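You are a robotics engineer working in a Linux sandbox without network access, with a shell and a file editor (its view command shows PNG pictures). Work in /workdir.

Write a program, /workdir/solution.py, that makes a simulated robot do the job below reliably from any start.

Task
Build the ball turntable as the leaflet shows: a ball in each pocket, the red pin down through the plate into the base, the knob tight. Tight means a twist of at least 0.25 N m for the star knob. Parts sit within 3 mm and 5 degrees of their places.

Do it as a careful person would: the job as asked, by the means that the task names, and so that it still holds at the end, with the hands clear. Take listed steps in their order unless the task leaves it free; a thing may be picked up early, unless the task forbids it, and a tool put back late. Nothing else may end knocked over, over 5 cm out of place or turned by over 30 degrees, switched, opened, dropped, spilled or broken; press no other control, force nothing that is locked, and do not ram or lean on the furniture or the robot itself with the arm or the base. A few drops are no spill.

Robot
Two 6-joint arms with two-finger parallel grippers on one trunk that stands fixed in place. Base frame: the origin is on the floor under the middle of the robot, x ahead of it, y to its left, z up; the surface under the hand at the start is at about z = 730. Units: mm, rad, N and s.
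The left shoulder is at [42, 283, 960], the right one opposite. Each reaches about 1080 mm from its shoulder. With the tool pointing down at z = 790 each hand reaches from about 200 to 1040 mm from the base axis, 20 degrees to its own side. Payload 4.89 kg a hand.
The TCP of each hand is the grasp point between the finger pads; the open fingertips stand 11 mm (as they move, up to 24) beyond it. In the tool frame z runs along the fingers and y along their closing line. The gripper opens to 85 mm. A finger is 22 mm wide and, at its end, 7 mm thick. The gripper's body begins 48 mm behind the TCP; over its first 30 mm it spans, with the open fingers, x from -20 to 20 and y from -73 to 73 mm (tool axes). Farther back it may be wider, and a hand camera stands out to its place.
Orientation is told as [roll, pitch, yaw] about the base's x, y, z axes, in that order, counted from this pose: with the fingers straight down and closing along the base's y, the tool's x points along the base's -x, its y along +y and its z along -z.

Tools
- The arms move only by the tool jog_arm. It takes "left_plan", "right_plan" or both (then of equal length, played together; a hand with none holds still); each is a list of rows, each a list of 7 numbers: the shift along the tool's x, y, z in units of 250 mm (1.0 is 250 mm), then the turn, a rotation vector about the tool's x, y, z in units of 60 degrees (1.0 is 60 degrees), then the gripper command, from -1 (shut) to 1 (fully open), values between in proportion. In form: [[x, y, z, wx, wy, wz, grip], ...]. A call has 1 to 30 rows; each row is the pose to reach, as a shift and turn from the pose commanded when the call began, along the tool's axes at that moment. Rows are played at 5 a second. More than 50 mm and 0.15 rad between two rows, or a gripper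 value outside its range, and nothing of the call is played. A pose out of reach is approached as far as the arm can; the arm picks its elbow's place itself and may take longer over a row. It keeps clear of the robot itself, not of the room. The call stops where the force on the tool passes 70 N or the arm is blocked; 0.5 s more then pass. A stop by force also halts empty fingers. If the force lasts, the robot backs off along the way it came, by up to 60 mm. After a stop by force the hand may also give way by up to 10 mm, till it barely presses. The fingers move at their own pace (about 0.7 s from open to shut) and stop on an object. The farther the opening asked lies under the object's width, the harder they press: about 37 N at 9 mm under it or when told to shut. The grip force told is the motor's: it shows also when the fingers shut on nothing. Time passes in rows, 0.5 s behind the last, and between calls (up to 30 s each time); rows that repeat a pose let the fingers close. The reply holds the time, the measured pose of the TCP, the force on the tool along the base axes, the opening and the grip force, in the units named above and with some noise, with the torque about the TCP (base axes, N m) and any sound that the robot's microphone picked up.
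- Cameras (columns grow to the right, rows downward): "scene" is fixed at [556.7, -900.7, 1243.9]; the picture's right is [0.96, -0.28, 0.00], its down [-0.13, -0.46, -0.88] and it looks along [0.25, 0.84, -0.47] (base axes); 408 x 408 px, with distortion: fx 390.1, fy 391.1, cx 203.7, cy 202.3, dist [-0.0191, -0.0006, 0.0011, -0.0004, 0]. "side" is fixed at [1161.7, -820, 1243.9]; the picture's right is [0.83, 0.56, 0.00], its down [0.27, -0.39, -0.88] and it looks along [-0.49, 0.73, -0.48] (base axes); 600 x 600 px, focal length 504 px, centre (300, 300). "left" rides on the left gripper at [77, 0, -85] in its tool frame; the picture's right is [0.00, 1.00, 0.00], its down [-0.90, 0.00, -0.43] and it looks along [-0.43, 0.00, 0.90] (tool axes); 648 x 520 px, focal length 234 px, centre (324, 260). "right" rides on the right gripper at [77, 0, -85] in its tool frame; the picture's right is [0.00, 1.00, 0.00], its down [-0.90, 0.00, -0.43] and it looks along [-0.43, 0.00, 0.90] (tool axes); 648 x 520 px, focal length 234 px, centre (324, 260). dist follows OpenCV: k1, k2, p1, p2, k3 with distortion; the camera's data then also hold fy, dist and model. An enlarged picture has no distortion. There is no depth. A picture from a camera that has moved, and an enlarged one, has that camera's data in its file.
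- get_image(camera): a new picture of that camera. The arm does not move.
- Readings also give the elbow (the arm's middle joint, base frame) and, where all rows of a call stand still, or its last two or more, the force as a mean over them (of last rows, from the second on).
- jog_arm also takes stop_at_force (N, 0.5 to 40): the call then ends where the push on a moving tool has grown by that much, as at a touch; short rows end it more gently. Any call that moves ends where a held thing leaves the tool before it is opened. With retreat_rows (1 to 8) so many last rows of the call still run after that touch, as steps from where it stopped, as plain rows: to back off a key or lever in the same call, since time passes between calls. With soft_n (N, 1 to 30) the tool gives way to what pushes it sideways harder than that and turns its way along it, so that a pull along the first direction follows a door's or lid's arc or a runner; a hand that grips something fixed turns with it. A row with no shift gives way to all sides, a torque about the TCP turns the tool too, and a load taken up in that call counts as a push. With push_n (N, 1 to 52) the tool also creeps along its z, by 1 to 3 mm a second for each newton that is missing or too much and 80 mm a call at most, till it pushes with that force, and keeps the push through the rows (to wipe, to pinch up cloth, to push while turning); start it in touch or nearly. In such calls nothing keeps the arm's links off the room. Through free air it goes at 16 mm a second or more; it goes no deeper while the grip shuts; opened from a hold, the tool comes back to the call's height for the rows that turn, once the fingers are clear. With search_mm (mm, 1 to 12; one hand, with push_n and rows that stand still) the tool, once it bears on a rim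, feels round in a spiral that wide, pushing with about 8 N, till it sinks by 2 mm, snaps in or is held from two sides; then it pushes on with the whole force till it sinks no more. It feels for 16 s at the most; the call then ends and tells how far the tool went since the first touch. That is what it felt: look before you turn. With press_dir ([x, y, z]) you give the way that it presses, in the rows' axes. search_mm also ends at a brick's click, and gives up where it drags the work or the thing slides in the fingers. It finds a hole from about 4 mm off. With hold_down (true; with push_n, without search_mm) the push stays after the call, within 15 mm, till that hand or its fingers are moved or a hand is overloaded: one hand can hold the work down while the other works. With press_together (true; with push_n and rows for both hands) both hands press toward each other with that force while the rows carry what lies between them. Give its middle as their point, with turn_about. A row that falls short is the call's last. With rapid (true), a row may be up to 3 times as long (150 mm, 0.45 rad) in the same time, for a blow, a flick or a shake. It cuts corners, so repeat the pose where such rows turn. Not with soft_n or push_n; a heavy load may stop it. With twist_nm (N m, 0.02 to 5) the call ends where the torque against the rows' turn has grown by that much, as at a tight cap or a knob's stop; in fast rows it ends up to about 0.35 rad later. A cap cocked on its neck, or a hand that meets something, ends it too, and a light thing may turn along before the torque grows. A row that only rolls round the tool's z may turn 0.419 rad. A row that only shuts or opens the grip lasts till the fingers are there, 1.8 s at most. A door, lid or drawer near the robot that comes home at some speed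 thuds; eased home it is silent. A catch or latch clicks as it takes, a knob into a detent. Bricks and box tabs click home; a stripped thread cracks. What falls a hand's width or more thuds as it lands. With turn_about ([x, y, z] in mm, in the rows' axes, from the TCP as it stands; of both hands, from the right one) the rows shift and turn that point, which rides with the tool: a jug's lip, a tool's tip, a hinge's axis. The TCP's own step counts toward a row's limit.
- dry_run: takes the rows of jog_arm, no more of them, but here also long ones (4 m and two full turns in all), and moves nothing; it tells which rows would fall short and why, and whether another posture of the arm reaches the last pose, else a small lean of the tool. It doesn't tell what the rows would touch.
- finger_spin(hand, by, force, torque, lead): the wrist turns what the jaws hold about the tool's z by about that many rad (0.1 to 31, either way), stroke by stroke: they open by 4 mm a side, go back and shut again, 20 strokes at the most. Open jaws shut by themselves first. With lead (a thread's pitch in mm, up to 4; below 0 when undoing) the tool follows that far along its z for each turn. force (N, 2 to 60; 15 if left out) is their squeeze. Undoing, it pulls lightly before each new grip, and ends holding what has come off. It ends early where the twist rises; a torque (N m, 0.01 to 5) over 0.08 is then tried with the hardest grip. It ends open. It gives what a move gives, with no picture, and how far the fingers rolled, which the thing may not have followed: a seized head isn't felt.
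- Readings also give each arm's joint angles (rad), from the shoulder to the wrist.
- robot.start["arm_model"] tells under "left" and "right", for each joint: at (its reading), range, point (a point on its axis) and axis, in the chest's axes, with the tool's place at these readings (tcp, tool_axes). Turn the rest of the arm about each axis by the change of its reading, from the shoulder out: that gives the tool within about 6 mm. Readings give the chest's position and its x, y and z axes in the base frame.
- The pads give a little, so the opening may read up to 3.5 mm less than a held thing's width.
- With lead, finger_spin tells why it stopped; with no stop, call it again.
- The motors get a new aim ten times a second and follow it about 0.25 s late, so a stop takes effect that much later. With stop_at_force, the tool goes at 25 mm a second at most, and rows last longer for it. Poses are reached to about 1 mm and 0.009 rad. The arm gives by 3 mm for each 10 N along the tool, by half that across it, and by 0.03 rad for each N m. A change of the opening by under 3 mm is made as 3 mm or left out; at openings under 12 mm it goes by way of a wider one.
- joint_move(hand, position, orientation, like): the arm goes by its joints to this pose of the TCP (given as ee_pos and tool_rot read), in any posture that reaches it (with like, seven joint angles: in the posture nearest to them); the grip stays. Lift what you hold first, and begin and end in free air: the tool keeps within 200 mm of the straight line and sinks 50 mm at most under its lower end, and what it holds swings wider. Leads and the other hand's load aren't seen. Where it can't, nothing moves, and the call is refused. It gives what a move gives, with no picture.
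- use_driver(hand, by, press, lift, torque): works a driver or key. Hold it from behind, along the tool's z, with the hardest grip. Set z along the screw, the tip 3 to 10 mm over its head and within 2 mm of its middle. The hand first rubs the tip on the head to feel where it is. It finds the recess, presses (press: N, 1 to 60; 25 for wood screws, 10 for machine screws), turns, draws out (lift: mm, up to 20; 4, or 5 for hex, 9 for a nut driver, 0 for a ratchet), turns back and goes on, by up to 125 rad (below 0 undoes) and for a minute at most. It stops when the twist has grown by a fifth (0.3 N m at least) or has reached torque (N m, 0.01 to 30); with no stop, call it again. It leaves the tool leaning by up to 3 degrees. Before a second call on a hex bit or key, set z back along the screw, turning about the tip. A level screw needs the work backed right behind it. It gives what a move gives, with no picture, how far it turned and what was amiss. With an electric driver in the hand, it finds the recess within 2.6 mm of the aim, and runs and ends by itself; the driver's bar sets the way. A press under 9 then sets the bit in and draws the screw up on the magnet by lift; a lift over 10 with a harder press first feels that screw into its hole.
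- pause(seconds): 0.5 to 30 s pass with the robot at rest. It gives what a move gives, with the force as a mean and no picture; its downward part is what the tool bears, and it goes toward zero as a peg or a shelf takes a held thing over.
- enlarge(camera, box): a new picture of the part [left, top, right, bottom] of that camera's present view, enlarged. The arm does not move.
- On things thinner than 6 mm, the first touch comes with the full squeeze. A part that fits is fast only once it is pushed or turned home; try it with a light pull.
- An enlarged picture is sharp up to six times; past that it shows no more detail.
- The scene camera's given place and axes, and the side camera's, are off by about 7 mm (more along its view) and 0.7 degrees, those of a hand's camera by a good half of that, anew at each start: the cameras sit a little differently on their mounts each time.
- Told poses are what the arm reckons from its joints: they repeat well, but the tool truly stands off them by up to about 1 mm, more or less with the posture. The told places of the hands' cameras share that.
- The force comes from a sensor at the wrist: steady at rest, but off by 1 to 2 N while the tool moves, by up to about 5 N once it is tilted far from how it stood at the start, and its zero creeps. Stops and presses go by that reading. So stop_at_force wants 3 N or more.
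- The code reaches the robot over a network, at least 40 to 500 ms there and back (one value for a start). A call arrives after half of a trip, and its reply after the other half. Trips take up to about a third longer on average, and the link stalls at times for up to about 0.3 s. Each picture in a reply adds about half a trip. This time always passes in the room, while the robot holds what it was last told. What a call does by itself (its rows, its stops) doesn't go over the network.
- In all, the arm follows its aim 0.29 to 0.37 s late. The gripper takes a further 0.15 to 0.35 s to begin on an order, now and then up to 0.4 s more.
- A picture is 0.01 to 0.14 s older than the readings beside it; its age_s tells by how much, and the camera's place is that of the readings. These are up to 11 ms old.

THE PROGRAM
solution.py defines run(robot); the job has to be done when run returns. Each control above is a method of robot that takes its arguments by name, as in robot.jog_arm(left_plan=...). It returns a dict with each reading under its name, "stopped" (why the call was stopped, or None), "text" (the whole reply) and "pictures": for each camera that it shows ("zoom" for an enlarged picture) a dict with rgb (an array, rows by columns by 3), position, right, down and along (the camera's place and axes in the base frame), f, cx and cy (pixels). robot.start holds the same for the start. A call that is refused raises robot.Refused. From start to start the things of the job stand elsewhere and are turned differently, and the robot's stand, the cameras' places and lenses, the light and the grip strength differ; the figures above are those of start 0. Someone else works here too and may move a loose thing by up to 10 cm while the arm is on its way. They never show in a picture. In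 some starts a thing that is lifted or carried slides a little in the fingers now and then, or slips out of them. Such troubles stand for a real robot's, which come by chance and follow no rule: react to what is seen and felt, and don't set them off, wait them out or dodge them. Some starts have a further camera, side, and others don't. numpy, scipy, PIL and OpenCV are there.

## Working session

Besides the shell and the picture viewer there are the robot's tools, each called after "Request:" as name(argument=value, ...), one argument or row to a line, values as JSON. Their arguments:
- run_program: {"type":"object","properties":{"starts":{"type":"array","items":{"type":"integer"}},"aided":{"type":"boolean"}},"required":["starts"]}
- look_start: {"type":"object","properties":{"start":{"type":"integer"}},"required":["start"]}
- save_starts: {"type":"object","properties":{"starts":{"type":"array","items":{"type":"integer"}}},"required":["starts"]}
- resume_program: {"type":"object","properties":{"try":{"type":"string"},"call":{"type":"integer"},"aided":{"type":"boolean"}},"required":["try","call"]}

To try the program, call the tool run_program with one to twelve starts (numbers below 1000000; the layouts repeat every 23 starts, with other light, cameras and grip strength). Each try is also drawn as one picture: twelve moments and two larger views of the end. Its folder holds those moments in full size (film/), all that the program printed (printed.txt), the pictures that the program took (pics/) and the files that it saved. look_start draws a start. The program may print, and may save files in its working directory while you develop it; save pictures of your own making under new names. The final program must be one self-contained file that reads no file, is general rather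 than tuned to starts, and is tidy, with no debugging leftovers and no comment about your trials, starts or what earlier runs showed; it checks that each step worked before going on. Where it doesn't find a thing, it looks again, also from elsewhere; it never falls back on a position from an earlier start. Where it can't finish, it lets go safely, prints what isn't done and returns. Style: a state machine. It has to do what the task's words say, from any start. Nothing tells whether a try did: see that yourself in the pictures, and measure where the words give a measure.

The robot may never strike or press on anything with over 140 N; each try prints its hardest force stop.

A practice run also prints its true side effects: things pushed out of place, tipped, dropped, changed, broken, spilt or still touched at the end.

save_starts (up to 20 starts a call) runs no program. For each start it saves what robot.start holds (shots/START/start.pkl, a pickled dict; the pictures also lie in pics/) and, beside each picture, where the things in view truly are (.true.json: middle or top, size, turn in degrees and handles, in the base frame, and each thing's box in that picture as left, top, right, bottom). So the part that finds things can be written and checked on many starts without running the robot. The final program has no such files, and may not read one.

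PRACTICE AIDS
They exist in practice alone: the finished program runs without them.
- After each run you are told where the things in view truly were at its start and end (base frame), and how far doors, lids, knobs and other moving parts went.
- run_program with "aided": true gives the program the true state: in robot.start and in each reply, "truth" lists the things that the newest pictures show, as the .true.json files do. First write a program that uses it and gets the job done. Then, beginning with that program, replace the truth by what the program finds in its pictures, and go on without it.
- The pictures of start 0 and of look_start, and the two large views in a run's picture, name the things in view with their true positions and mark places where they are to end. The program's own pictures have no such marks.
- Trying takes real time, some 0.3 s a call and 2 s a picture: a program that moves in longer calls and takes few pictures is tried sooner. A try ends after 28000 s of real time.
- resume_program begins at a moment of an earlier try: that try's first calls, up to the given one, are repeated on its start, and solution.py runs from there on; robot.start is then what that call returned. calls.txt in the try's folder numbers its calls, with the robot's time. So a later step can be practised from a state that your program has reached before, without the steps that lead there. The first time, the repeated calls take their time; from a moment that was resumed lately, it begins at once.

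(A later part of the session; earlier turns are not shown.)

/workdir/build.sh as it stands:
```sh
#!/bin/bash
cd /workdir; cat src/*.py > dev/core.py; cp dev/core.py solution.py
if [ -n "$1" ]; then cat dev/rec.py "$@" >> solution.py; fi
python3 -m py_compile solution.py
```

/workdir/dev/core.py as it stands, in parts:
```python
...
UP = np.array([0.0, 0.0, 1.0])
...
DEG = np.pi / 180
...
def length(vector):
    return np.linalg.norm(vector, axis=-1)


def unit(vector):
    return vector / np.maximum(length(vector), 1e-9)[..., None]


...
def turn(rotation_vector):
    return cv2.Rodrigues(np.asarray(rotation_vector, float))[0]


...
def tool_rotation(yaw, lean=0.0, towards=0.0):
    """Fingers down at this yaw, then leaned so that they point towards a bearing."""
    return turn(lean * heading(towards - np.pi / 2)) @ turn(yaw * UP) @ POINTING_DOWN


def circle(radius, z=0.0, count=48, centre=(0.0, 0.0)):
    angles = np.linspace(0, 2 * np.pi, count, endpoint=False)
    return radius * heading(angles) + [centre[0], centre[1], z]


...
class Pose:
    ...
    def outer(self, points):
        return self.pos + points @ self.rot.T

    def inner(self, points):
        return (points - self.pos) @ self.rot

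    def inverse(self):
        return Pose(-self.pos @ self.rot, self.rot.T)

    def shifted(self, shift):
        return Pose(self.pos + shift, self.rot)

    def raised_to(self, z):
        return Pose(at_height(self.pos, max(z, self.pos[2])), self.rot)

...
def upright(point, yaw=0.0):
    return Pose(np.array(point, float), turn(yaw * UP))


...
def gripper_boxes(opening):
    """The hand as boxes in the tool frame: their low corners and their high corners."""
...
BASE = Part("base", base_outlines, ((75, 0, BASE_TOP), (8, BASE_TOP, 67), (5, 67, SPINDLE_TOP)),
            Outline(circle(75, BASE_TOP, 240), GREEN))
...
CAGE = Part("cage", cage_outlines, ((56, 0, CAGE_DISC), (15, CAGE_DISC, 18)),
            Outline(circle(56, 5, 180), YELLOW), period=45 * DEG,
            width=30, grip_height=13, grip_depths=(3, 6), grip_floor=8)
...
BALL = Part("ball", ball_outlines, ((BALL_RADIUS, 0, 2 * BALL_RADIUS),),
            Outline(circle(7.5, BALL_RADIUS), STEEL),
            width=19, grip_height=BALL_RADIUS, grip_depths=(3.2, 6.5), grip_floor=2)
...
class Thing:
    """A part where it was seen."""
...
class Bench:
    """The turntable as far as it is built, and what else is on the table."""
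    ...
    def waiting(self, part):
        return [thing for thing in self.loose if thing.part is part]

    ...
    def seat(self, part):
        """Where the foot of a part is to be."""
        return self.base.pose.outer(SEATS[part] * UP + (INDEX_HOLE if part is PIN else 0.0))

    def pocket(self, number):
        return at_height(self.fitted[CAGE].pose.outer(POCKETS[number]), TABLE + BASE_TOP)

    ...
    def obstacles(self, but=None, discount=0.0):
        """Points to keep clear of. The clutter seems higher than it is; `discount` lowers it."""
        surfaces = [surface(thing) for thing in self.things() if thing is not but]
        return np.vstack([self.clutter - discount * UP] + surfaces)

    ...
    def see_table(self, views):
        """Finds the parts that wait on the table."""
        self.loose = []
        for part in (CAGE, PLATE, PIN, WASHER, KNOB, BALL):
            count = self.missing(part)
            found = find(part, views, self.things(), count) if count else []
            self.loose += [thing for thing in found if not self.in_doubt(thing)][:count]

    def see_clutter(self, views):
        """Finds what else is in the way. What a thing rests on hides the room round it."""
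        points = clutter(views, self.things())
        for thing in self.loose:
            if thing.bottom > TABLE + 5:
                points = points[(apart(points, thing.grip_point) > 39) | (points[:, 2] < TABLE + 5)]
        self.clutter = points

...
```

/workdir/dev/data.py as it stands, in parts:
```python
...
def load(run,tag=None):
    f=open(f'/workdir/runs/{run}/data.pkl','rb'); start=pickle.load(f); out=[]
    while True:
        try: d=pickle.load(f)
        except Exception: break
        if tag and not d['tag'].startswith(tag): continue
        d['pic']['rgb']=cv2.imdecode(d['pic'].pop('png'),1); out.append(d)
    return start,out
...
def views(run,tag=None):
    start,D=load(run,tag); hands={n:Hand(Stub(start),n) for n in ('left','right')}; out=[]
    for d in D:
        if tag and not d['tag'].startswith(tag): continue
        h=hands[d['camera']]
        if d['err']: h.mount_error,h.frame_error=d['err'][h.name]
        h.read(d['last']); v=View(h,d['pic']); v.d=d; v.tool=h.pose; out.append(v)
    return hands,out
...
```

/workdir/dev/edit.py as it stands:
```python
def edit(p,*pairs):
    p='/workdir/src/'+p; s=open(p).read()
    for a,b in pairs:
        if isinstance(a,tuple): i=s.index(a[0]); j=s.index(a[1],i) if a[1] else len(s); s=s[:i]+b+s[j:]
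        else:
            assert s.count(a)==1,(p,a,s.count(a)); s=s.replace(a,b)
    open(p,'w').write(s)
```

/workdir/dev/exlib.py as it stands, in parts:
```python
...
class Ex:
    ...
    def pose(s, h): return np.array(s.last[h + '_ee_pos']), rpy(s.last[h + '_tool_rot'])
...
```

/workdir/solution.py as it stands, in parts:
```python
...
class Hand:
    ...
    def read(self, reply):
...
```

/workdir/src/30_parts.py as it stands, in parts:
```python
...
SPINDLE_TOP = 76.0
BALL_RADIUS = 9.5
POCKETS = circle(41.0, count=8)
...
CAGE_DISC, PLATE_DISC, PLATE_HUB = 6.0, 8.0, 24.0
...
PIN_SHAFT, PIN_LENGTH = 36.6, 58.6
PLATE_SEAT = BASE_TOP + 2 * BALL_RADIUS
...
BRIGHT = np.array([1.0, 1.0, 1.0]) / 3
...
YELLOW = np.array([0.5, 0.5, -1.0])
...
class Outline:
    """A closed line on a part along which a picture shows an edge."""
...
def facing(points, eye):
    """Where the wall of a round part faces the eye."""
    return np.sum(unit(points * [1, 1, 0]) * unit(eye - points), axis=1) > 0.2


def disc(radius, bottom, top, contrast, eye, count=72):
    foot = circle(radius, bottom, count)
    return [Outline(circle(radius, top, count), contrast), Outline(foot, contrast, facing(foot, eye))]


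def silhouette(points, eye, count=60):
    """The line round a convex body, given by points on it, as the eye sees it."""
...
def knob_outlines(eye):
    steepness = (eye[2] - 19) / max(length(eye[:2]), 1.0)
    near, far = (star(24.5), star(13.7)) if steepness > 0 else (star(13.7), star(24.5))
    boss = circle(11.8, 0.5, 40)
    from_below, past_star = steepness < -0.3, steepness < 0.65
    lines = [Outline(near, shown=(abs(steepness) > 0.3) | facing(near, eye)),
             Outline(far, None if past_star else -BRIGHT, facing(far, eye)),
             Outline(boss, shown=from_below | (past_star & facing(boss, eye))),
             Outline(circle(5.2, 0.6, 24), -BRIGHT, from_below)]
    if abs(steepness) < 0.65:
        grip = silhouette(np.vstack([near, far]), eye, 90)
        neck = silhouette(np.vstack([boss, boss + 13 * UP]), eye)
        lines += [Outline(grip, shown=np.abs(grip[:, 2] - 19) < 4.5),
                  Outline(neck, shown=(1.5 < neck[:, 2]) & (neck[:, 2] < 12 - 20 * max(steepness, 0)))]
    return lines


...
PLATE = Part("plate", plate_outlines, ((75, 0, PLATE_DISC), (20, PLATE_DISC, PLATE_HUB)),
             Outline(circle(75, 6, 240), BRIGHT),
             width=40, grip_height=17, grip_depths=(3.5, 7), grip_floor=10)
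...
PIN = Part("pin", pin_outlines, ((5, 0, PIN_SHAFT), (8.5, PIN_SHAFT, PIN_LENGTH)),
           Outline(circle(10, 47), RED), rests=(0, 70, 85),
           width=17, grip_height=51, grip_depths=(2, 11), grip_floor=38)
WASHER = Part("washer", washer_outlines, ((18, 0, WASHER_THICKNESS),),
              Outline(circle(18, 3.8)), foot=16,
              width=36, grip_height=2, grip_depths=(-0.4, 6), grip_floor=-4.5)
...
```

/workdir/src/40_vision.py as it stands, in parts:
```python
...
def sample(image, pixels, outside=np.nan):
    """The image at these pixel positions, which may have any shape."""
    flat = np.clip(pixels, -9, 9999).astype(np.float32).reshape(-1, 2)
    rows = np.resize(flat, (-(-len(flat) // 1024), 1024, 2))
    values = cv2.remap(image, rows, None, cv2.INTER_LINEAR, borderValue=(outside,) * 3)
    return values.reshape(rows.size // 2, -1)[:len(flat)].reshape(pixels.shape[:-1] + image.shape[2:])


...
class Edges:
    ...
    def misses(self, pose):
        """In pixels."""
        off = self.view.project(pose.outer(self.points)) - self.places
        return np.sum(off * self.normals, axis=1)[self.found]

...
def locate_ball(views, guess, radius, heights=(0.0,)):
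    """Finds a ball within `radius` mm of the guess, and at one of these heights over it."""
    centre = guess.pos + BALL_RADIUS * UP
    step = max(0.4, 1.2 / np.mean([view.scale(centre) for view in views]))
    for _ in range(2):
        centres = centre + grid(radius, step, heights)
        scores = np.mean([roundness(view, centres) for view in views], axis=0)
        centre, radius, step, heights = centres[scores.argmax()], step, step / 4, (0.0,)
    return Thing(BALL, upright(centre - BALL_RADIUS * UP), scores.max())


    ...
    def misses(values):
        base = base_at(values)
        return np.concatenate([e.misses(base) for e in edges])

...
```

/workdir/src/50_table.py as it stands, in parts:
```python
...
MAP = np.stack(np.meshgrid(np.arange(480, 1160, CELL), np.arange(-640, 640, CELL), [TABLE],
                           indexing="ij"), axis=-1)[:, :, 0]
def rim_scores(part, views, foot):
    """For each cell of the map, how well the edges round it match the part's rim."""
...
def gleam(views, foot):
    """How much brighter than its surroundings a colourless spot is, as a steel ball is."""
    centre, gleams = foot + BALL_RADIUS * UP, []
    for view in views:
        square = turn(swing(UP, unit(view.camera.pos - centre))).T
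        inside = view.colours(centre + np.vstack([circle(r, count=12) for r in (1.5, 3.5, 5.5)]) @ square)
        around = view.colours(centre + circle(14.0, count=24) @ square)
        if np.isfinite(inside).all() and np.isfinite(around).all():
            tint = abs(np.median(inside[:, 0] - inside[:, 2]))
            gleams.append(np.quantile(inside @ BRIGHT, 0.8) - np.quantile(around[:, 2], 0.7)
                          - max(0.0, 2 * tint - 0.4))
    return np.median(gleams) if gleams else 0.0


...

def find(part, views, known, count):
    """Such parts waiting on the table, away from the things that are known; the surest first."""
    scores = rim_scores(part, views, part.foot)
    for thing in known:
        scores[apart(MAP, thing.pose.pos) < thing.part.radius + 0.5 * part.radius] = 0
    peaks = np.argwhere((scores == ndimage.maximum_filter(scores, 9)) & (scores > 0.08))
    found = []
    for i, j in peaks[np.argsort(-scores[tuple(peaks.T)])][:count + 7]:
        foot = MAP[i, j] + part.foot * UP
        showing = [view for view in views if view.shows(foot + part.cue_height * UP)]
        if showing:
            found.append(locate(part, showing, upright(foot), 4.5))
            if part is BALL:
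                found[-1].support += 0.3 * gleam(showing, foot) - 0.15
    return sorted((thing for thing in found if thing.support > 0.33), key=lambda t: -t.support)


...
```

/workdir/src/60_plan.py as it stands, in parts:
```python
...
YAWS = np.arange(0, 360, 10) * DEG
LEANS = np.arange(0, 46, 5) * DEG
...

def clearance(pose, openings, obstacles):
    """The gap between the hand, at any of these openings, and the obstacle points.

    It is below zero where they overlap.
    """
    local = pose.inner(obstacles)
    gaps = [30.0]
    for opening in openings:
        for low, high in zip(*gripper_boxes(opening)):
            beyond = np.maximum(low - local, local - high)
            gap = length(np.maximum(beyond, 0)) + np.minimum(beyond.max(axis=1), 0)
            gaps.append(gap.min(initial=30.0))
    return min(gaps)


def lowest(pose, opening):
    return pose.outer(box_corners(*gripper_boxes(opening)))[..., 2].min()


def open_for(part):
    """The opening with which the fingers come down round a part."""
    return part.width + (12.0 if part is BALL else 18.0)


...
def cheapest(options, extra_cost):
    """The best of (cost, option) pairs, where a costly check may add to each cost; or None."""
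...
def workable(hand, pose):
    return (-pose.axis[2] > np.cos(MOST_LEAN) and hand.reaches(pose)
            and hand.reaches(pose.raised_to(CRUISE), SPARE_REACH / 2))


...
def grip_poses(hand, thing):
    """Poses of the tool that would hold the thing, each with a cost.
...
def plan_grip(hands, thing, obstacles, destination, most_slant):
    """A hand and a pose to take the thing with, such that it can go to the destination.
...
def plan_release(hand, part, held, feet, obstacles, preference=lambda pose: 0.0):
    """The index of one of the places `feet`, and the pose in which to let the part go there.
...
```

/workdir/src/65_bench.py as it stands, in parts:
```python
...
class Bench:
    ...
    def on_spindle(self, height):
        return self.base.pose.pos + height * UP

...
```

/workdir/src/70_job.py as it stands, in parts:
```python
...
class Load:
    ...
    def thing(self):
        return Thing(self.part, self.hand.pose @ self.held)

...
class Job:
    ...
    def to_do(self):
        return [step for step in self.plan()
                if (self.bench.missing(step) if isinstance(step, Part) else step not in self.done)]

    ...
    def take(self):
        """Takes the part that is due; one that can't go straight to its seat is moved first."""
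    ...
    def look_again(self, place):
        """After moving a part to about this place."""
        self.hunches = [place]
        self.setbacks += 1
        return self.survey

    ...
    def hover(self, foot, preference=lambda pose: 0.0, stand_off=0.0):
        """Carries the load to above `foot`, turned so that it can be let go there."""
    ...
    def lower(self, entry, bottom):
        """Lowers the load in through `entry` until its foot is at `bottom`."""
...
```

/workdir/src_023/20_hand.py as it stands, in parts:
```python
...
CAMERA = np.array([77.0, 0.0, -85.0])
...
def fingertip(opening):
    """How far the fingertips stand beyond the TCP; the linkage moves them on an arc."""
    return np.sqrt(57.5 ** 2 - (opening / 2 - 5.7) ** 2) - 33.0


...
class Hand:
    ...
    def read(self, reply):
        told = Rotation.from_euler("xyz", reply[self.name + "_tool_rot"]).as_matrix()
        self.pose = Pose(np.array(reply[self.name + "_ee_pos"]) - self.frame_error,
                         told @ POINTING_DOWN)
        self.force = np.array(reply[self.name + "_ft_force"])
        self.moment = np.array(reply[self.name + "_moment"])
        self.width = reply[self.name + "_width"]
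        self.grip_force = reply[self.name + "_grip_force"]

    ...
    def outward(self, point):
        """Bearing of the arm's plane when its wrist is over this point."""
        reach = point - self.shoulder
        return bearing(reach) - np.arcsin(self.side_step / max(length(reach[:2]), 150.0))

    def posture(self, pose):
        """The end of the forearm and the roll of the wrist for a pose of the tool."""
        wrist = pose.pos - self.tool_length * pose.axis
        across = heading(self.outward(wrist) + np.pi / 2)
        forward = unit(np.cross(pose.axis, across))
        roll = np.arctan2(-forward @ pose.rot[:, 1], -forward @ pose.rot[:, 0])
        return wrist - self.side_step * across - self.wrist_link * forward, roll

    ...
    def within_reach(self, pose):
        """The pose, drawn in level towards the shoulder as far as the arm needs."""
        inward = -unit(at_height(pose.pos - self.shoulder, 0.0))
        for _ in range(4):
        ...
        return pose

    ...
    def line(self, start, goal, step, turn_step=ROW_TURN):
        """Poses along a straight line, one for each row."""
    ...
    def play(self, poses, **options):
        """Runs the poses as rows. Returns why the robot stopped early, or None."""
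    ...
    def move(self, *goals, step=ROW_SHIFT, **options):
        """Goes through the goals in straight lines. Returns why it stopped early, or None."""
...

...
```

```bash
cd /workdir && grep -n -E "STATE|INJ|inj|: " runs/023_start126/log.txt | sed -n 1,200p | awk 'NR>38' | head -50; cat dev/resume.py; cat dev/hook.py; cat dev/inj.py
```

```text
66:56 92.5  {'left': 4} [849.9, 57.8, 780.4] [0.002, 0.002, -0.302] F [0.4, 0.1, 0.5] M [-0.01, 0.06, 0.0] w 40.0 0.0 
67:57 93.9  {'left': 3} [849.8, 57.9, 790.3] [0.002, 0.002, -0.302] F [0.2, 0.5, 0.0] M [-0.08, 0.05, 0.0] w 40.0 0.1 
68:58 95.3  {'left': 3} [849.8, 58.1, 849.9] [0.002, 0.002, -0.302] F [0.7, 0.3, 0.4] M [-0.05, 0.12, 0.0] w 40.0 0.1 
69:59 97.1  {'left': 5} [851.6, 57.1, 859.2] [-0.002, 0.002, -0.773] F [0.1, 0.7, -0.5] M [-0.1, 0.04, 0.0] w 40.0 0.0 
71:61 99.9  {'left': 9} [852.3, 58.6, 858.9] [0.001, 0.002, 0.224] F [0.1, 0.5, 0.7] M [-0.07, 0.02, -0.01] w 40.0 0.1 
74:# STATE take 62
75:63 103.2  {'left': 6} [661.0, 159.6, 849.9] [-0.004, 0.0, -0.208] F [0.5, 0.0, 0.7] M [0.0, 0.06, -0.02] w 30.8 0.0 
78:65 104.8  {'left': 3} [659.6, 159.5, 781.9] [-0.004, 0.002, -0.206] F [0.2, 0.4, 0.8] M [-0.07, 0.05, 0.0] w 30.8 0.0 
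81:67 107.5  {'left': 9, 'stop_at_force': 5.0} [659.7, 159.4, 757.1] [-0.004, 0.002, -0.206] F [0.0, 0.8, 0.7] M [-0.11, 0.01, 0.01] w 30.8 0.1 
82:68 109.7  {'left': 4} [659.7, 159.4, 757.1] [-0.004, 0.002, -0.206] F [0.0, 1.1, 1.1] M [-0.14, 0.01, 0.02] w 18.8 39.7 
83:69 111.1  {'left': 3} [659.7, 159.4, 765.5] [-0.004, 0.002, -0.206] F [0.4, 0.9, -0.5] M [-0.13, 0.05, -0.01] w 18.8 40.1 
84:# STATE fit_ball 69
85:70 144.1  {'left': 11} [817.1, 83.7, 849.1] [-0.004, -0.004, -0.257] F [-0.3, 0.5, 0.0] M [-0.07, -0.02, 0.02] w 18.8 39.6 
88:72 145.7  {'left': 3} [818.4, 84.4, 826.7] [-0.004, -0.004, -0.257] F [0.2, 0.2, 1.5] M [-0.02, 0.03, 0.02] w 18.8 40.2 
89:73 148.7  {'left': 11, 'stop_at_force': 4.0} [818.8, 83.7, 781.9] [0.004, 0.002, -0.257] F [0.5, 0.5, 0.4] M [-0.07, 0.1, 0.0] w 18.8 39.5 
90:74 150.6  {'left': 4} [818.7, 83.7, 781.6] [0.004, 0.002, -0.257] F [0.3, 0.2, -0.2] M [-0.03, 0.07, 0.02] w 23.6 0.1 
92:75 152.0  {'left': 3} [818.3, 84.0, 791.3] [0.004, 0.002, -0.257] F [0.6, 0.0, -0.4] M [0.0, 0.09, 0.0] w 23.6 0.1 
93:76 153.4  {'left': 3} [818.3, 83.9, 849.8] [0.004, 0.002, -0.257] F [0.6, 0.1, 0.1] M [-0.03, 0.09, -0.01] w 23.6 0.1 
96:# STATE take 77
97:78 156.5  {'left': 5} [683.2, 95.0, 850.0] [0.004, 0.001, -0.288] F [0.5, 0.3, 0.2] M [-0.03, 0.07, 0.01] w 30.8 0.1 
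100:80 158.1  {'left': 3} [682.4, 95.4, 782.7] [0.004, 0.003, -0.288] F [0.1, 0.0, 1.0] M [-0.01, 0.02, 0.01] w 30.8 0.0 
103:82 160.9  {'left': 9, 'stop_at_force': 5.0} [682.2, 94.6, 757.0] [0.004, 0.003, -0.288] F [-0.1, -0.3, 0.5] M [0.04, -0.01, 0.01] w 30.4 0.0 
104:83 162.9  {'left': 4} [682.2, 94.7, 757.0] [-0.005, 0.005, -0.288] F [0.2, -0.1, 0.5] M [0.02, 0.04, 0.02] w 18.8 40.2 
105:84 164.3  {'left': 3} [682.3, 94.5, 764.6] [-0.005, 0.004, -0.288] F [0.0, 0.7, -0.1] M [-0.1, 0.0, -0.01] w 18.8 39.9 
106:# STATE fit_ball 84
107:85 197.5  {'left': 12} [853.8, 17.2, 850.1] [-0.002, -0.007, -0.67] F [0.1, 1.2, 0.6] M [-0.19, 0.02, 0.01] w 18.8 39.6 
110:87 199.0  {'left': 3} [853.3, 17.4, 828.7] [-0.002, -0.005, -0.67] F [0.6, 0.6, -0.2] M [-0.07, 0.1, 0.0] w 18.8 39.7 
111:88 202.0  {'left': 11, 'stop_at_force': 4.0} [853.7, 18.2, 783.3] [-0.002, -0.007, -0.67] F [0.2, 0.7, 0.8] M [-0.09, 0.04, 0.02] w 18.8 39.9 
112:89 203.8  {'left': 4} [853.8, 18.2, 783.3] [-0.003, 0.002, -0.67] F [0.5, 0.6, 0.8] M [-0.08, 0.07, 0.02] w 23.6 0.1 
114:90 205.2  {'left': 3} [854.0, 18.2, 793.2] [-0.003, 0.002, -0.67] F [0.6, 0.7, 0.8] M [-0.1, 0.11, -0.01] w 23.6 0.1 
115:91 206.6  {'left': 3} [854.0, 17.9, 849.9] [-0.003, 0.002, -0.67] F [0.7, 0.8, -0.3] M [-0.12, 0.11, -0.01] w 23.6 0.0 
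118:# STATE take 92
119:93 209.3  {'left': 4} [734.0, 49.4, 849.9] [0.005, -0.005, -0.33] F [1.5, 1.1, 0.4] M [-0.15, 0.22, 0.01] w 31.6 0.1 
122:95 210.8  {'left': 3} [732.8, 49.7, 782.6] [0.005, -0.005, -0.33] F [1.2, 0.6, 0.5] M [-0.09, 0.18, 0.0] w 31.6 0.0 
125:97 213.6  {'left': 9, 'stop_at_force': 5.0} [732.9, 48.6, 756.9] [0.005, -0.005, -0.33] F [0.2, 0.6, 0.5] M [-0.09, 0.04, 0.02] w 31.6 0.1 
126:98 215.6  {'left': 4} [732.9, 48.5, 757.0] [0.0, 0.002, -0.33] F [0.3, 1.1, 0.1] M [-0.17, 0.05, 0.03] w 18.8 39.3 
127:99 217.0  {'left': 3} [733.5, 48.9, 765.8] [0.0, 0.002, -0.33] F [0.8, 0.3, -0.2] M [-0.05, 0.14, 0.0] w 18.8 40.4 
128:# STATE fit_ball 99
129:100 249.8  {'left': 10} [875.2, 90.2, 849.8] [-0.004, -0.002, 0.115] F [0.6, 0.8, -0.3] M [-0.14, 0.07, 0.01] w 18.8 40.1 
132:102 251.4  {'left': 3} [875.4, 90.3, 827.6] [-0.004, -0.002, 0.115] F [0.3, 1.4, 0.2] M [-0.2, 0.05, 0.0] w 18.8 39.9 
133:103 254.1  {'left': 10, 'stop_at_force': 4.0} [875.4, 90.3, 783.1] [-0.004, -0.002, 0.115] F [0.3, 0.5, 0.0] M [-0.08, 0.07, 0.01] w 18.8 40.0 
134:104 256.1  {'left': 4} [875.5, 90.3, 783.1] [0.002, 0.005, 0.115] F [0.8, 0.2, 0.6] M [-0.02, 0.12, 0.02] w 23.6 0.0 
136:105 257.5  {'left': 3} [875.4, 90.2, 792.9] [0.002, 0.005, 0.115] F [0.2, 0.9, -0.1] M [-0.12, 0.04, 0.0] w 23.6 0.1 
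137:106 258.9  {'left': 3} [875.5, 90.0, 849.8] [0.0, 0.002, 0.115] F [0.8, 0.9, 0.4] M [-0.14, 0.13, 0.0] w 23.6 0.0 
140:# STATE take 107
141:108 262.4  {'left': 7} [634.9, 10.9, 850.0] [0.003, -0.003, -0.428] F [0.8, 0.7, 0.2] M [-0.09, 0.13, -0.01] w 31.6 0.0 
144:110 264.0  {'left': 3} [635.0, 11.3, 782.5] [0.004, -0.002, -0.426] F [0.4, 1.0, 0.5] M [-0.15, 0.07, 0.0] w 31.6 0.1 
147:112 266.8  {'left': 9, 'stop_at_force': 5.0} [634.7, 11.1, 757.1] [0.004, -0.002, -0.426] F [0.4, -0.1, 0.8] M [0.01, 0.07, -0.01] w 31.6 0.1 
148:113 268.9  {'left': 4} [634.7, 11.1, 757.2] [0.004, -0.002, -0.426] F [0.6, -0.1, 0.8] M [0.01, 0.08, 0.0] w 18.8 39.9 
149:114 270.3  {'left': 3} [634.8, 10.9, 765.2] [0.004, -0.002, -0.426] F [0.5, 0.7, 0.8] M [-0.09, 0.08, -0.03] w 18.8 40.0 
# usage: resume.py RUN N [STATE] [extra.py]  -> builds solution.py that resumes from the snapshot at call N
import sys,pickle,base64,subprocess
f=open(f'/workdir/runs/{sys.argv[1]}/snap.pkl','rb'); S=None
while True:
    try: d=pickle.load(f)
    except Exception: break
    if d['n']==int(sys.argv[2]): S=S or d
print(S['state'])
extra=[a for a in sys.argv[3:] if a.endswith('.py')]; st=[a for a in sys.argv[3:] if not a.endswith('.py')]
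open('/workdir/dev/snap_.py','w').write(f"SNAP='{base64.b64encode(S['z']).decode()}'\nSTATE={(st or [None])[0]!r}\n")
subprocess.run(['/workdir/build.sh','dev/snap_.py',*extra,'dev/hook.py'])
NAMES=dict(base='turntable base',cage='ball cage',plate='turntable plate',ball='steel ball',pin='index pin',washer='thrust washer',knob='star knob')
np.set_printoptions(suppress=True, precision=1, linewidth=200)
import sys, base64, builtins, traceback
PARTS = {p.name: p for p in (BASE, CAGE, PLATE, BALL, PIN, WASHER, KNOB)}
def flat(x, job):
    if isinstance(x, Part): return ('Part', x.name)
    if isinstance(x, Hand): return ('Hand', x.name)
    if isinstance(x, (Pose, Thing, Load, Bench)): return (type(x).__name__, {k: flat(v, job) for k, v in vars(x).items()})
    if isinstance(x, dict): return ('dict', [(flat(k, job), flat(v, job)) for k, v in x.items()])
    if isinstance(x, (list, set)): return (type(x).__name__, [flat(v, job) for v in x])
    if callable(x): return ('state', x.__name__)
    return ('v', x)
def unflat(x, job):
    k, v = x
    if k == 'Part': return PARTS[v]
    if k == 'Hand': return [h for h in job.hands if h.name == v][0]
    if k == 'dict': return {unflat(a, job): unflat(b, job) for a, b in v}
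    if k in ('list', 'set'): return getattr(builtins, k)(unflat(a, job) for a in v)
    if k == 'state': return getattr(job, v, None)
    if k == 'v': return v
    o = object.__new__(globals()[k]); o.__dict__.update({a: unflat(b, job) for a, b in v.items()}); return o
def run(robot):
    r = Recorder(robot); S = pickle.loads(zlib.decompress(base64.b64decode(SNAP))) if 'SNAP' in globals() else None
    if S: r.start = S['start']; r.n = S['n']
    pickle.dump(dict({k: v for k, v in r.start.items() if k != 'pictures'}, focals={n: r.start['pictures'][n]['f'] for n in ('left', 'right')}), r.f)
    job = Job(r); r.hands = job.hands; r.job = job
    def say(*a): print('#', *a, file=r.log, flush=True)
    r.say = say
    def true(thing):
        c = [t for t in (r.truth or []) if t['name'] == NAMES[thing.part.name]]
        t = min(c, key=lambda t: length(np.array(t['centre']) - thing.middle)) if c else None
        return t and (np.array(t['centre']) - thing.middle, t['tilt'], t['yaw'])
    def tilt(p): return round(np.degrees(np.arccos(min(1, p.axis[2]))), 1)
    g = globals(); loc, see, look = locate, Load.see, Hand.look
    def locate2(part, views, guess, radius, *a, **k):
        t = loc(part, views, guess, radius, *a, **k); who = sys._getframe(1).f_code.co_name
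        if who not in ('find', '<listcomp>'): say('seen', who, part.name, t.pose.pos, 'moved', t.pose.pos - guess.pos, 'sup', round(t.support, 2), 'tilt', tilt(t.pose), 'truth-', true(t))
        return t
    def see2(self, *a):
        old = self.thing; res = see(self, *a)
        say('held', self.part.name, 'fit-exp', self.thing.middle - old.middle, 'tilt', tilt(old.pose), tilt(self.thing.pose), 'truth-exp', true(old))
        return res
    def tagged(self, box):
        f = sys._getframe(1); names = []
        while f and len(names) < 4:
            if f.f_code.co_name not in ('look_at', 'run', '<module>', '<listcomp>', 'inspect', 'see2', 'wrapped'): names.append(f.f_code.co_name)
            f = f.f_back
        r.tag = '<'.join(n for n in names if not n.startswith('_')); return look(self, box)
    g['locate'], Load.see, Hand.look = locate2, see2, tagged
    def printed(*a): say('PRINT', *a)
    g['print'] = lambda *a, **k: builtins.print(*a, **k) if k else printed(*a)
    snaps = open('snap.pkl', 'wb')
    start = dict({k: v for k, v in r.start.items() if k != 'truth'}, pictures={n: dict(rgb=np.broadcast_to(np.uint8(0), (520, 648, 1)), f=r.start['pictures'][n]['f']) for n in ('left', 'right')})
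    def wrap_state(name):
        f = getattr(Job, name)
        def wrapped(self):
            say('STATE', name, r.n)
            pickle.dump(dict(n=r.n, state=name, z=zlib.compress(pickle.dumps(dict(n=r.n, state=name, start=start, job={k: flat(v, job) for k, v in vars(job).items() if k not in ('robot', 'hands', 'overview')},
                hands=[{k: flat(v, job) for k, v in vars(h).items() if k != 'robot'} for h in job.hands])))), snaps); snaps.flush()
            try: return f(self)
            finally:
                if name == 'search': say('loose', [(t.part.name, [int(x) for x in t.pose.pos], round(float(t.support), 2), tilt(t.pose)) for t in job.bench.loose])
        wrapped.__name__ = name; setattr(Job, name, wrapped)
    for name in ('survey', 'search', 'take', 'nudge', 'set_down', 'fit_disc', 'fit_ball', 'count_balls', 'line_up_holes', 'fit_pin', 'fit_washer', 'start_knob', 'tighten', 'straighten_pin', 'recover', 'give_up', 'finish'):
        if hasattr(Job, name): wrap_state(name)
    if S:
        vars(job).update({k: unflat(v, job) for k, v in S['job'].items()})
        for h, d in zip(job.hands, S['hands']): vars(h).update({k: unflat(v, job) for k, v in d.items()})
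        first = getattr(job, globals().get('STATE') or S['state'])
        def once(): del job.survey; return first
        job.survey = once
    r.inject = g.get('INJECT')
    if 'EXPERIMENT' in g: return EXPERIMENT(job, r, say)
    job.run()
    say('END', [(t['name'].split()[-1], t['centre'], t['yaw'], t['tilt']) for t in (r.truth or [])])
RNG = {}
def INJECT(r, load, rows, kw):
    if 'r' not in RNG:
        g = RNG['r'] = np.random.default_rng(int(abs(r.start['left_ee_pos'][0] * 100)))
        RNG['todo'] = {'ball': int(g.integers(0, 8)), 'pin': 0, 'washer': 0, 'knob': 0}
        if g.random() < .6: RNG['todo']['plate'] = 0
        r.say('PRINT todo', RNG['todo'])
    name = load.part.name
    if len(rows) >= 7 and not getattr(load, 'hit', 0) and name in RNG['todo']:
        load.hit = 1; RNG['todo'][name] -= 1
        if RNG['todo'][name] >= 0: return
        del RNG['todo'][name]
        k = int(RNG['r'].integers(min(3, len(rows) - 5), len(rows) - 3))
        for row in rows[k:k + 4]: row[6] = 2 * (load.part.width + 7) / 85 - 1
        r.say('PRINT INJECT', load.part.name, k, len(rows), load.thing.middle)
```

```bash
cd /workdir && cat > dev/t_speed.py <<'EOF'
from data import *
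import time, cProfile, pstats
run='023_start126'
hands,S=views(run,'survey'); H=list(hands.values()); S=S[:8]
b=Bench(); b.base=Thing(BASE,upright([850,58,730],np.pi)); b.fitted[CAGE]=Thing(CAGE,upright(b.seat(CAGE),0.1))
t0=time.time(); b.see_table(S); b.see_clutter(S); print('table',time.time()-t0)
ball=b.waiting(BALL)[0]
t0=time.time(); h,pose=plan_grip(H,ball,b.obstacles(ball),b.seat(BALL),np.pi); print('grip',time.time()-t0,h.name,pose.pos)
held=pose.inverse()@ball.pose
for filled in ([],[0,1,2],[0,1,2,3,4,5,6]):
    b.filled=set(filled); empty=sorted(set(range(8))-b.filled)
    t0=time.time(); p=plan_release(h,BALL,held,[b.pocket(n) for n in empty],b.obstacles()); print('release',round(time.time()-t0,1),p[0],p[1].pos,p[1].rot[:,1].round(2))
EOF
cd dev && python3 t_speed.py; cd ..; python3 - <<'EOF'
import sys; sys.path.insert(0,'dev')
from edit import edit
edit('60_plan.py',
 (('def clearance','def lowest'),'''def clearance(pose, openings, obstacles):
    """The gap, up to 30 mm, between the obstacle points and the hand at any of these openings."""
    local, gap = pose.inner(obstacles), 30.0
    for opening in openings:
        for low, high in zip(*gripper_boxes(opening)):
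            gap = length(local - np.clip(local, low, high)).min(initial=gap)
            if gap < 0.5:
                return 0.0
    return gap


'''))
EOF
./build.sh; cd dev; python3 t_speed.py
```

```text
table 3.7792880535125732
grip 1.0628437995910645 right [ 831.45 -299.44  757.37]
release 44.6 4 [809.2   53.91 781.87] [-0.4   0.92  0.  ]
release 48.5 1 [809.2   53.91 781.87] [-0.4   0.92  0.  ]
release 14.7 0 [878.84  30.96 784.6 ] [0.16 0.98 0.09]
table 3.84915828704834
grip 0.615835428237915 right [ 831.45 -299.44  757.37]
release 2.5 4 [809.2   53.91 781.87] [-0.4   0.92  0.  ]
release 2.5 1 [809.2   53.91 781.87] [-0.4   0.92  0.  ]
release 0.8 0 [878.84  30.96 784.6 ] [0.16 0.98 0.09]
```

```bash
cd /workdir && awk 'length>100 {print FILENAME":"FNR": "length": "$0}' src/*.py; python3 - <<'EOF'
import ast,re
s=open('/workdir/solution.py').read(); t=ast.parse(s)
names=[]
for n in ast.walk(t):
    if isinstance(n,(ast.FunctionDef,ast.ClassDef)): names.append(n.name)
for n in t.body:
    if isinstance(n,ast.Assign):
        for x in ast.walk(n.targets[0]):
            if isinstance(x,ast.Name): names.append(x.id)
    if isinstance(n,(ast.Import,ast.ImportFrom)): names+= [a.asname or a.name for a in n.names]
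attrs={n.attr for n in ast.walk(t) if isinstance(n,ast.Attribute) and isinstance(n.ctx,ast.Store)}
loads={n.attr for n in ast.walk(t) if isinstance(n,ast.Attribute) and isinstance(n.ctx,ast.Load)}
print('once:',[n for n in set(names) if len(re.findall(r'\b'+n+r'\b',s))<2]); print('attrs',attrs-loads)
for f in ast.walk(t):
    if isinstance(f,ast.FunctionDef):
        st={n.id for n in ast.walk(f) if isinstance(n,ast.Name) and isinstance(n.ctx,ast.Store)}|{a.arg for a in f.args.args}
        ld={n.id for n in ast.walk(f) if isinstance(n,ast.Name) and isinstance(n.ctx,ast.Load)}
        if st-ld-{'_','self'}: print(f.name,st-ld-{'_','self'})
EOF
```

```text
src/20_hand.py:163: 103:         stops = [self.within_reach(self.aim.raised_to(height))] if self.aim.pos[2] < height - 3 else []
src/20_hand.py:187: 106:             self.move(self.within_reach(self.aim.raised_to(min(height, self.aim.pos[2] + 10))), step=10.0)
src/30_parts.py:46: 102:     return [Outline(circle(radius, top, count), contrast), Outline(foot, contrast, facing(foot, eye))]
src/30_parts.py:71: 104:     pockets = [Outline(circle(9.53, CAGE_DISC, 14, pocket), -YELLOW - BRIGHT / 3) for pocket in POCKETS]
src/30_parts.py:76: 105:     return disc(74.9, 0.3, PLATE_DISC - 0.3, BRIGHT, eye) + [Outline(circle(19.85, PLATE_HUB - 1.2, 24))]
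src/30_parts.py:87: 101:     head = silhouette(np.vstack([circle(8.45, PIN_SHAFT), circle(8.45, PIN_LENGTH - 2.2), top]), eye)
src/30_parts.py:118: 103:                   Outline(neck, shown=(1.5 < neck[:, 2]) & (neck[:, 2] < 12 - 20 * max(steepness, 0)))]
src/40_vision.py:13: 102:     return values.reshape(rows.size // 2, -1)[:len(flat)].reshape(pixels.shape[:-1] + image.shape[2:])
src/40_vision.py:32: 107:         self.camera = self.told.shifted(-frame_error) @ Pose(mount_error[:3], turn(mount_error[3:] / 1000))
src/40_vision.py:70: 106:             contrasts = np.tile(np.zeros(3) if line.contrast is None else line.contrast, (len(pixels), 1))
src/40_vision.py:119: 103:         misses, normals, scale = self.misses(pose), self.normals[self.found], self.view.scale(pose.pos)
src/40_vision.py:175: 105:             inside, outside = (np.log(sample(view.rgb, pixels + side * across) + 10) for side in (1, -1))
src/40_vision.py:258: 102:     return Pose(pose.pos, pose.rot @ turn((angles[peak] + np.average(offsets, weights=weights)) * UP))
src/50_table.py:31: 107:         scores.append(sum(cv2.filter2D(take(directions), -1, take(kernel)) for take in (np.real, np.imag)))
src/50_table.py:40: 106:         inside = view.colours(centre + np.vstack([circle(r, count=12) for r in (1.5, 3.5, 5.5)]) @ square)
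src/50_table.py:94: 112:     peaks = np.argwhere((scores == ndimage.maximum_filter(scores, (len(heights) * 2, 15, 15))) & (scores > 0.1))
src/60_plan.py:89: 102:         end_on = part is PIN and unit(pose.outer(CAMERA) - point) @ thing.pose.axis > np.cos(22 * DEG)
src/60_plan.py:107: 103:         rotations = [tool_rotation(yaw, lean, outward) for yaw in outward + YAWS for lean in LEANS[:6]]
src/60_plan.py:136: 103:         way_down = (clearance(pose.shifted(z * UP), [open_for(part)], obstacles) for z in (12, 24, 36))
src/60_plan.py:141: 101:     return cheapest([(cost, (hand, pose)) for hand in hands for cost, pose in grip_poses(hand, thing)
src/60_plan.py:177: 105:                for index, foot in enumerate(feet) for cost, pose in release_poses(hand, part, held, foot)
src/65_bench.py:38: 109:         return self.base.pose.outer(np.vstack([circle(75.0, z, 12) for z in (0.0, PLATE_SEAT + PLATE_DISC)]))
src/70_job.py:6: 104: CALIBRATION = [(195, -90, 0, 0), (280, -20, 0, 35), (210, 0, 35, 0), (240, 20, 0, -35), (195, 90, 0, 0)]
src/70_job.py:160: 112:         scores = rim_scores(PLATE, views, PLATE_SEAT) if PLATE in bench.fitted else rim_scores(BASE, views, 0.0)
src/70_job.py:267: 101:                 hand.move(hand.aim.shifted(-100 * end.axis - 0.1 * (end.pos - start.pos)), step=20.0)
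src/70_job.py:295: 103:             if (thing.grip_point - pose.pos) @ pose.axis > fingertip(part.width) - part.grip_depths[0]:
src/70_job.py:399: 103:         plan = plan_release(hand, BALL, load.held, [bench.pocket(n) for n in empty], bench.obstacles())
src/70_job.py:439: 107:             start, end = (Pose(point, tool_rotation(hand.outward(point) + k * angle / 2)) for k in (-1, 1))
src/70_job.py:455: 101:         """The pin goes into the plate's hole, takes the plate along to the base's, and goes down."""
src/70_job.py:478: 101:         self.lower(bench.on_spindle(SPINDLE_TOP), bench.seat(WASHER) + max(0.0, overhang + 1.5) * UP)
src/70_job.py:484: 102:         self.hover(bench.on_spindle(SPINDLE_TOP), lambda pose: 3 * (hand.posture(pose)[1] - 2.4) ** 2)
src/70_job.py:493: 103:             hand.play([hand.aim @ upright(np.zeros(3), angle) for angle in np.arange(0.15, 2.5, 0.15)],
src/70_job.py:568: 102:         names = [f"fit the {step.name}" if isinstance(step, Part) else step.__name__.replace("_", " ")
once: ['__matmul__']
attrs {'moment'}
```

```bash
cd /workdir && cp -r src src_024 && grep -n "moment" dev/rec.py | head -3; python3 - <<'EOF'
import sys; sys.path.insert(0,'dev')
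from edit import edit
edit('20_hand.py',
 ('        self.moment = np.array(reply[self.name + "_moment"])\n',''),
 ('''        stops = [self.within_reach(self.aim.raised_to(height))] if self.aim.pos[2] < height - 3 else []
        if goal.pos[2] < height - 3:
            stops.append(self.within_reach(goal.raised_to(height)))
''','''        stops = [self.within_reach(end.raised_to(height)) for end in (self.aim, goal)
                 if end.pos[2] < height - 3]
'''),
 ('''            self.move(self.within_reach(self.aim.raised_to(min(height, self.aim.pos[2] + 10))), step=10.0)
''','''            first = min(height, self.aim.pos[2] + 10)
            self.move(self.within_reach(self.aim.raised_to(first)), step=10.0)
'''))
edit('30_parts.py',
 ('''    return [Outline(circle(radius, top, count), contrast), Outline(foot, contrast, facing(foot, eye))]
''','''    return [Outline(circle(radius, top, count), contrast),
            Outline(foot, contrast, facing(foot, eye))]
'''),
 ('''    pockets = [Outline(circle(9.53, CAGE_DISC, 14, pocket), -YELLOW - BRIGHT / 3) for pocket in POCKETS]
    return disc(56.0, 0.0, CAGE_DISC, YELLOW + BRIGHT / 3, eye) + pockets
''','''    cream = YELLOW + BRIGHT / 3
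    pockets = [Outline(circle(9.53, CAGE_DISC, 14, pocket), -cream) for pocket in POCKETS]
    return disc(56.0, 0.0, CAGE_DISC, cream, eye) + pockets
'''),
 ('''    return disc(74.9, 0.3, PLATE_DISC - 0.3, BRIGHT, eye) + [Outline(circle(19.85, PLATE_HUB - 1.2, 24))]
''','''    hub = Outline(circle(19.85, PLATE_HUB - 1.2, 24))
    return disc(74.9, 0.3, PLATE_DISC - 0.3, BRIGHT, eye) + [hub]
'''),
 ('''    head = silhouette(np.vstack([circle(8.45, PIN_SHAFT), circle(8.45, PIN_LENGTH - 2.2), top]), eye)
''','''    wall = [circle(8.45, z) for z in (PIN_SHAFT, PIN_LENGTH - 2.2)]
    head = silhouette(np.vstack(wall + [top]), eye)
'''),
 ('''        lines += [Outline(grip, shown=np.abs(grip[:, 2] - 19) < 4.5),
                  Outline(neck, shown=(1.5 < neck[:, 2]) & (neck[:, 2] < 12 - 20 * max(steepness, 0)))]
''','''        bare = (1.5 < neck[:, 2]) & (neck[:, 2] < 12 - 20 * max(steepness, 0))
        lines += [Outline(grip, shown=np.abs(grip[:, 2] - 19) < 4.5), Outline(neck, shown=bare)]
'''))
edit('40_vision.py',
 ('''    return values.reshape(rows.size // 2, -1)[:len(flat)].reshape(pixels.shape[:-1] + image.shape[2:])
''','''    values = values.reshape(rows.size // 2, -1)[:len(flat)]
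    return values.reshape(pixels.shape[:-1] + image.shape[2:])
'''),
 ('''        self.camera = self.told.shifted(-frame_error) @ Pose(mount_error[:3], turn(mount_error[3:] / 1000))
''','''        mount = Pose(mount_error[:3], turn(mount_error[3:] / 1000))
        self.camera = self.told.shifted(-frame_error) @ mount
'''),
 ('''            contrasts = np.tile(np.zeros(3) if line.contrast is None else line.contrast, (len(pixels), 1))
''','''            contrast = np.zeros(3) if line.contrast is None else line.contrast
            contrasts = np.tile(contrast, (len(pixels), 1))
'''),
 ('''        misses, normals, scale = self.misses(pose), self.normals[self.found], self.view.scale(pose.pos)
''','''        misses, normals = self.misses(pose), self.normals[self.found]
        scale = self.view.scale(pose.pos)
'''),
 ('''            inside, outside = (np.log(sample(view.rgb, pixels + side * across) + 10) for side in (1, -1))
''','''            inside, outside = (np.log(sample(view.rgb, pixels + side * across) + 10)
                               for side in (1, -1))
'''),
 ('''    return Pose(pose.pos, pose.rot @ turn((angles[peak] + np.average(offsets, weights=weights)) * UP))
''','''    return pose @ upright(np.zeros(3), angles[peak] + np.average(offsets, weights=weights))
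'''))
edit('50_table.py',
 ('''        scores.append(sum(cv2.filter2D(take(directions), -1, take(kernel)) for take in (np.real, np.imag)))
''','''        scores.append(cv2.filter2D(directions.real, -1, kernel.real)
                      + cv2.filter2D(directions.imag, -1, kernel.imag))
'''),
 ('''    centre, gleams = foot + BALL_RADIUS * UP, []
''','''    centre, gleams = foot + BALL_RADIUS * UP, []
    spot = np.vstack([circle(radius, count=12) for radius in (1.5, 3.5, 5.5)])
'''),
 ('centre + np.vstack([circle(r, count=12) for r in (1.5, 3.5, 5.5)]) @ square)','centre + spot @ square)'),
 ('''    peaks = np.argwhere((scores == ndimage.maximum_filter(scores, 9)) & (scores > 0.08))
    found = []
    for i, j in peaks[np.argsort(-scores[tuple(peaks.T)])][:count + 7]:
''','''    found = []
    for i, j in peaks(scores, 9, 0.08)[:count + 7]:
'''),
 ('''    peaks = np.argwhere((scores == ndimage.maximum_filter(scores, (len(heights) * 2, 15, 15))) & (scores > 0.1))
    return [MAP[i, j] + heights[k] * UP for k, i, j in peaks[np.argsort(-scores[tuple(peaks.T)])]]
''','''    window = (2 * len(heights), 15, 15)
    return [MAP[i, j] + heights[k] * UP for k, i, j in peaks(scores, window, 0.1)]
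'''),
 ('def find(part, views, known, count):','''def peaks(scores, window, least):
    """The indices of the local maxima, the highest first."""
    tops = np.argwhere((scores == ndimage.maximum_filter(scores, window)) & (scores > least))
    return tops[np.argsort(-scores[tuple(tops.T)])]


def find(part, views, known, count):'''))
edit('60_plan.py',
 ('''        end_on = part is PIN and unit(pose.outer(CAMERA) - point) @ thing.pose.axis > np.cos(22 * DEG)
        if depth >= least and not end_on and workable(hand, pose):
''','''        end_on = unit(pose.outer(CAMERA) - point) @ thing.pose.axis > np.cos(22 * DEG)
        if depth >= least and not (part is PIN and end_on) and workable(hand, pose):
'''),
 ('''        rotations = [tool_rotation(yaw, lean, outward) for yaw in outward + YAWS for lean in LEANS[:6]]
''','''        rotations = [tool_rotation(yaw, lean, outward)
                     for yaw in outward + YAWS for lean in LEANS[:6]]
'''),
 ('''        way_down = (clearance(pose.shifted(z * UP), [open_for(part)], obstacles) for z in (12, 24, 36))
        if gap < 0.5 or min(way_down) < 0.5:
''','''        way_down = [pose.shifted(z * UP) for z in (12, 24, 36)]
        if not (gap and all(clearance(stop, [open_for(part)], obstacles) for stop in way_down)):
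'''),
 ('''    return cheapest([(cost, (hand, pose)) for hand in hands for cost, pose in grip_poses(hand, thing)
                     if -pose.axis @ thing.pose.axis >= np.cos(most_slant)], extra_cost)
''','''    options = [(cost, (hand, pose)) for hand in hands for cost, pose in grip_poses(hand, thing)
               if -pose.axis @ thing.pose.axis >= np.cos(most_slant)]
    return cheapest(options, extra_cost)
'''),
 ('''    """The gap, up to 30 mm, between the obstacle points and the hand at any of these openings."""
''','''    """The gap between the obstacle points and the hand, at any of these openings.

    It is 30 mm at the most, and zero where they as good as touch.
    """
'''),
 ('''               for index, foot in enumerate(feet) for cost, pose in release_poses(hand, part, held, foot)
               for drop in drops]
''','''               for index, foot in enumerate(feet)
               for cost, pose in release_poses(hand, part, held, foot) for drop in drops]
'''))
edit('65_bench.py',
 ('''        return self.base.pose.outer(np.vstack([circle(75.0, z, 12) for z in (0.0, PLATE_SEAT + PLATE_DISC)]))
''','''        rings = [circle(BASE.radius, z, 12) for z in (0.0, PLATE_SEAT + PLATE_DISC)]
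        return self.base.pose.outer(np.vstack(rings))
'''))
edit('70_job.py',
 ('''CALIBRATION = [(195, -90, 0, 0), (280, -20, 0, 35), (210, 0, 35, 0), (240, 20, 0, -35), (195, 90, 0, 0)]
''','''CALIBRATION = [(195, -90, 0, 0), (280, -20, 0, 35), (210, 0, 35, 0), (240, 20, 0, -35),
               (195, 90, 0, 0)]
'''),
 ('''        scores = rim_scores(PLATE, views, PLATE_SEAT) if PLATE in bench.fitted else rim_scores(BASE, views, 0.0)
''','''        landmark, foot = (PLATE, PLATE_SEAT) if PLATE in bench.fitted else (BASE, 0.0)
        scores = rim_scores(landmark, views, foot)
'''),
 ('''                hand.move(hand.aim.shifted(-100 * end.axis - 0.1 * (end.pos - start.pos)), step=20.0)
                return self.look_again(thing.cue_point + 0.85 * (end.pos - start.pos))
''','''                push = end.pos - start.pos
                hand.move(hand.aim.shifted(-100 * end.axis - 0.1 * push), step=20.0)
                return self.look_again(thing.cue_point + 0.85 * push)
'''),
 ('''            if (thing.grip_point - pose.pos) @ pose.axis > fingertip(part.width) - part.grip_depths[0]:
''','''            depth = fingertip(part.width) - pose.inner(thing.grip_point)[2]
            if depth < part.grip_depths[0]:
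'''),
 ('''        plan = plan_release(hand, BALL, load.held, [bench.pocket(n) for n in empty], bench.obstacles())
''','''        pockets = [bench.pocket(number) for number in empty]
        plan = plan_release(hand, BALL, load.held, pockets, bench.obstacles())
'''),
 ('''            start, end = (Pose(point, tool_rotation(hand.outward(point) + k * angle / 2)) for k in (-1, 1))
''','''            start, end = (Pose(point, tool_rotation(hand.outward(point) + share * angle))
                          for share in (-0.5, 0.5))
'''),
 ('''"""The pin goes into the plate's hole, takes the plate along to the base's, and goes down."""''','''"""The pin enters the plate's hole, takes the plate along to the base's, and goes down."""'''),
 ('''        self.lower(bench.on_spindle(SPINDLE_TOP), bench.seat(WASHER) + max(0.0, overhang + 1.5) * UP)
''','''        bottom = bench.seat(WASHER) + max(0.0, overhang + 1.5) * UP
        self.lower(bench.on_spindle(SPINDLE_TOP), bottom)
'''),
 ('''        self.hover(bench.on_spindle(SPINDLE_TOP), lambda pose: 3 * (hand.posture(pose)[1] - 2.4) ** 2)
''','''        self.hover(bench.on_spindle(SPINDLE_TOP),
                   preference=lambda pose: 3 * (hand.posture(pose)[1] - 2.4) ** 2)
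'''),
 ('''        for _ in range(2):
            hand.play([hand.aim @ upright(np.zeros(3), angle) for angle in np.arange(0.15, 2.5, 0.15)],
                      push_n=4.0)
''','''        rolls = [upright(np.zeros(3), angle) for angle in np.arange(0.15, 2.5, 0.15)]
        for _ in range(2):
            hand.play([hand.aim @ roll for roll in rolls], push_n=4.0)
'''),
 ('''        names = [f"fit the {step.name}" if isinstance(step, Part) else step.__name__.replace("_", " ")
                 for step in self.to_do()]
        print("Not done: " + ", ".join(names))
''','''        names = [f"fit the {step.name}" if isinstance(step, Part) else step.__name__
                 for step in self.to_do()]
        print("Not done: " + ", ".join(names).replace("_", " "))
'''))
EOF
./build.sh; awk 'length>100 {print FILENAME":"FNR": "length}' src/*.py; cd dev; python3 t_speed.py; cd ..; for r in 123 126 138; do echo $r; grep -E "STATE|PRINT" runs/023_start$r/log.txt | grep -A4 -E "INJECT" | cut -c1-110 | tail -6; done
```

```text
35:                print(s.n, r['t'], name.replace('jog_arm', ''), opts, r[h + '_ee_pos'], r[h + '_tool_rot'], 'F', r[h + '_ft_force'], 'M', r[h + '_moment'], 'w', r[h + '_width'], r[h + '_grip_force'], r['stopped'] or '', *[e for e in extra if e != r['stopped']], file=s.log, flush=True)
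table 3.466878890991211
grip 0.5379459857940674 right [ 831.45 -299.44  757.37]
release 2.3 4 [809.2   53.91 781.87] [-0.4   0.92  0.  ]
release 2.2 1 [809.2   53.91 781.87] [-0.4   0.92  0.  ]
release 0.7 0 [878.84  30.96 784.6 ] [0.16 0.98 0.09]
123
--
# PRINT INJECT knob 16 20 [606.5  11.9 751.8]
# PRINT start_knob: the fingers don't hold the knob
# STATE recover 434
# STATE survey 442
# STATE search 461
126
--
# PRINT INJECT washer 6 11 [927.5 -81.6 756.3]
# PRINT fit_washer: the fingers don't hold the washer
# STATE recover 369
# STATE survey 376
# STATE search 396
138
--
# PRINT INJECT pin 8 15 [ 947.3 -329.5  767.5]
# PRINT fit_pin: the fingers don't hold the pin
# STATE recover 310
# STATE survey 315
# STATE search 335
```

```bash
cd /workdir && python3 dev/resume.py 023_start123 442
```

```text
survey
```

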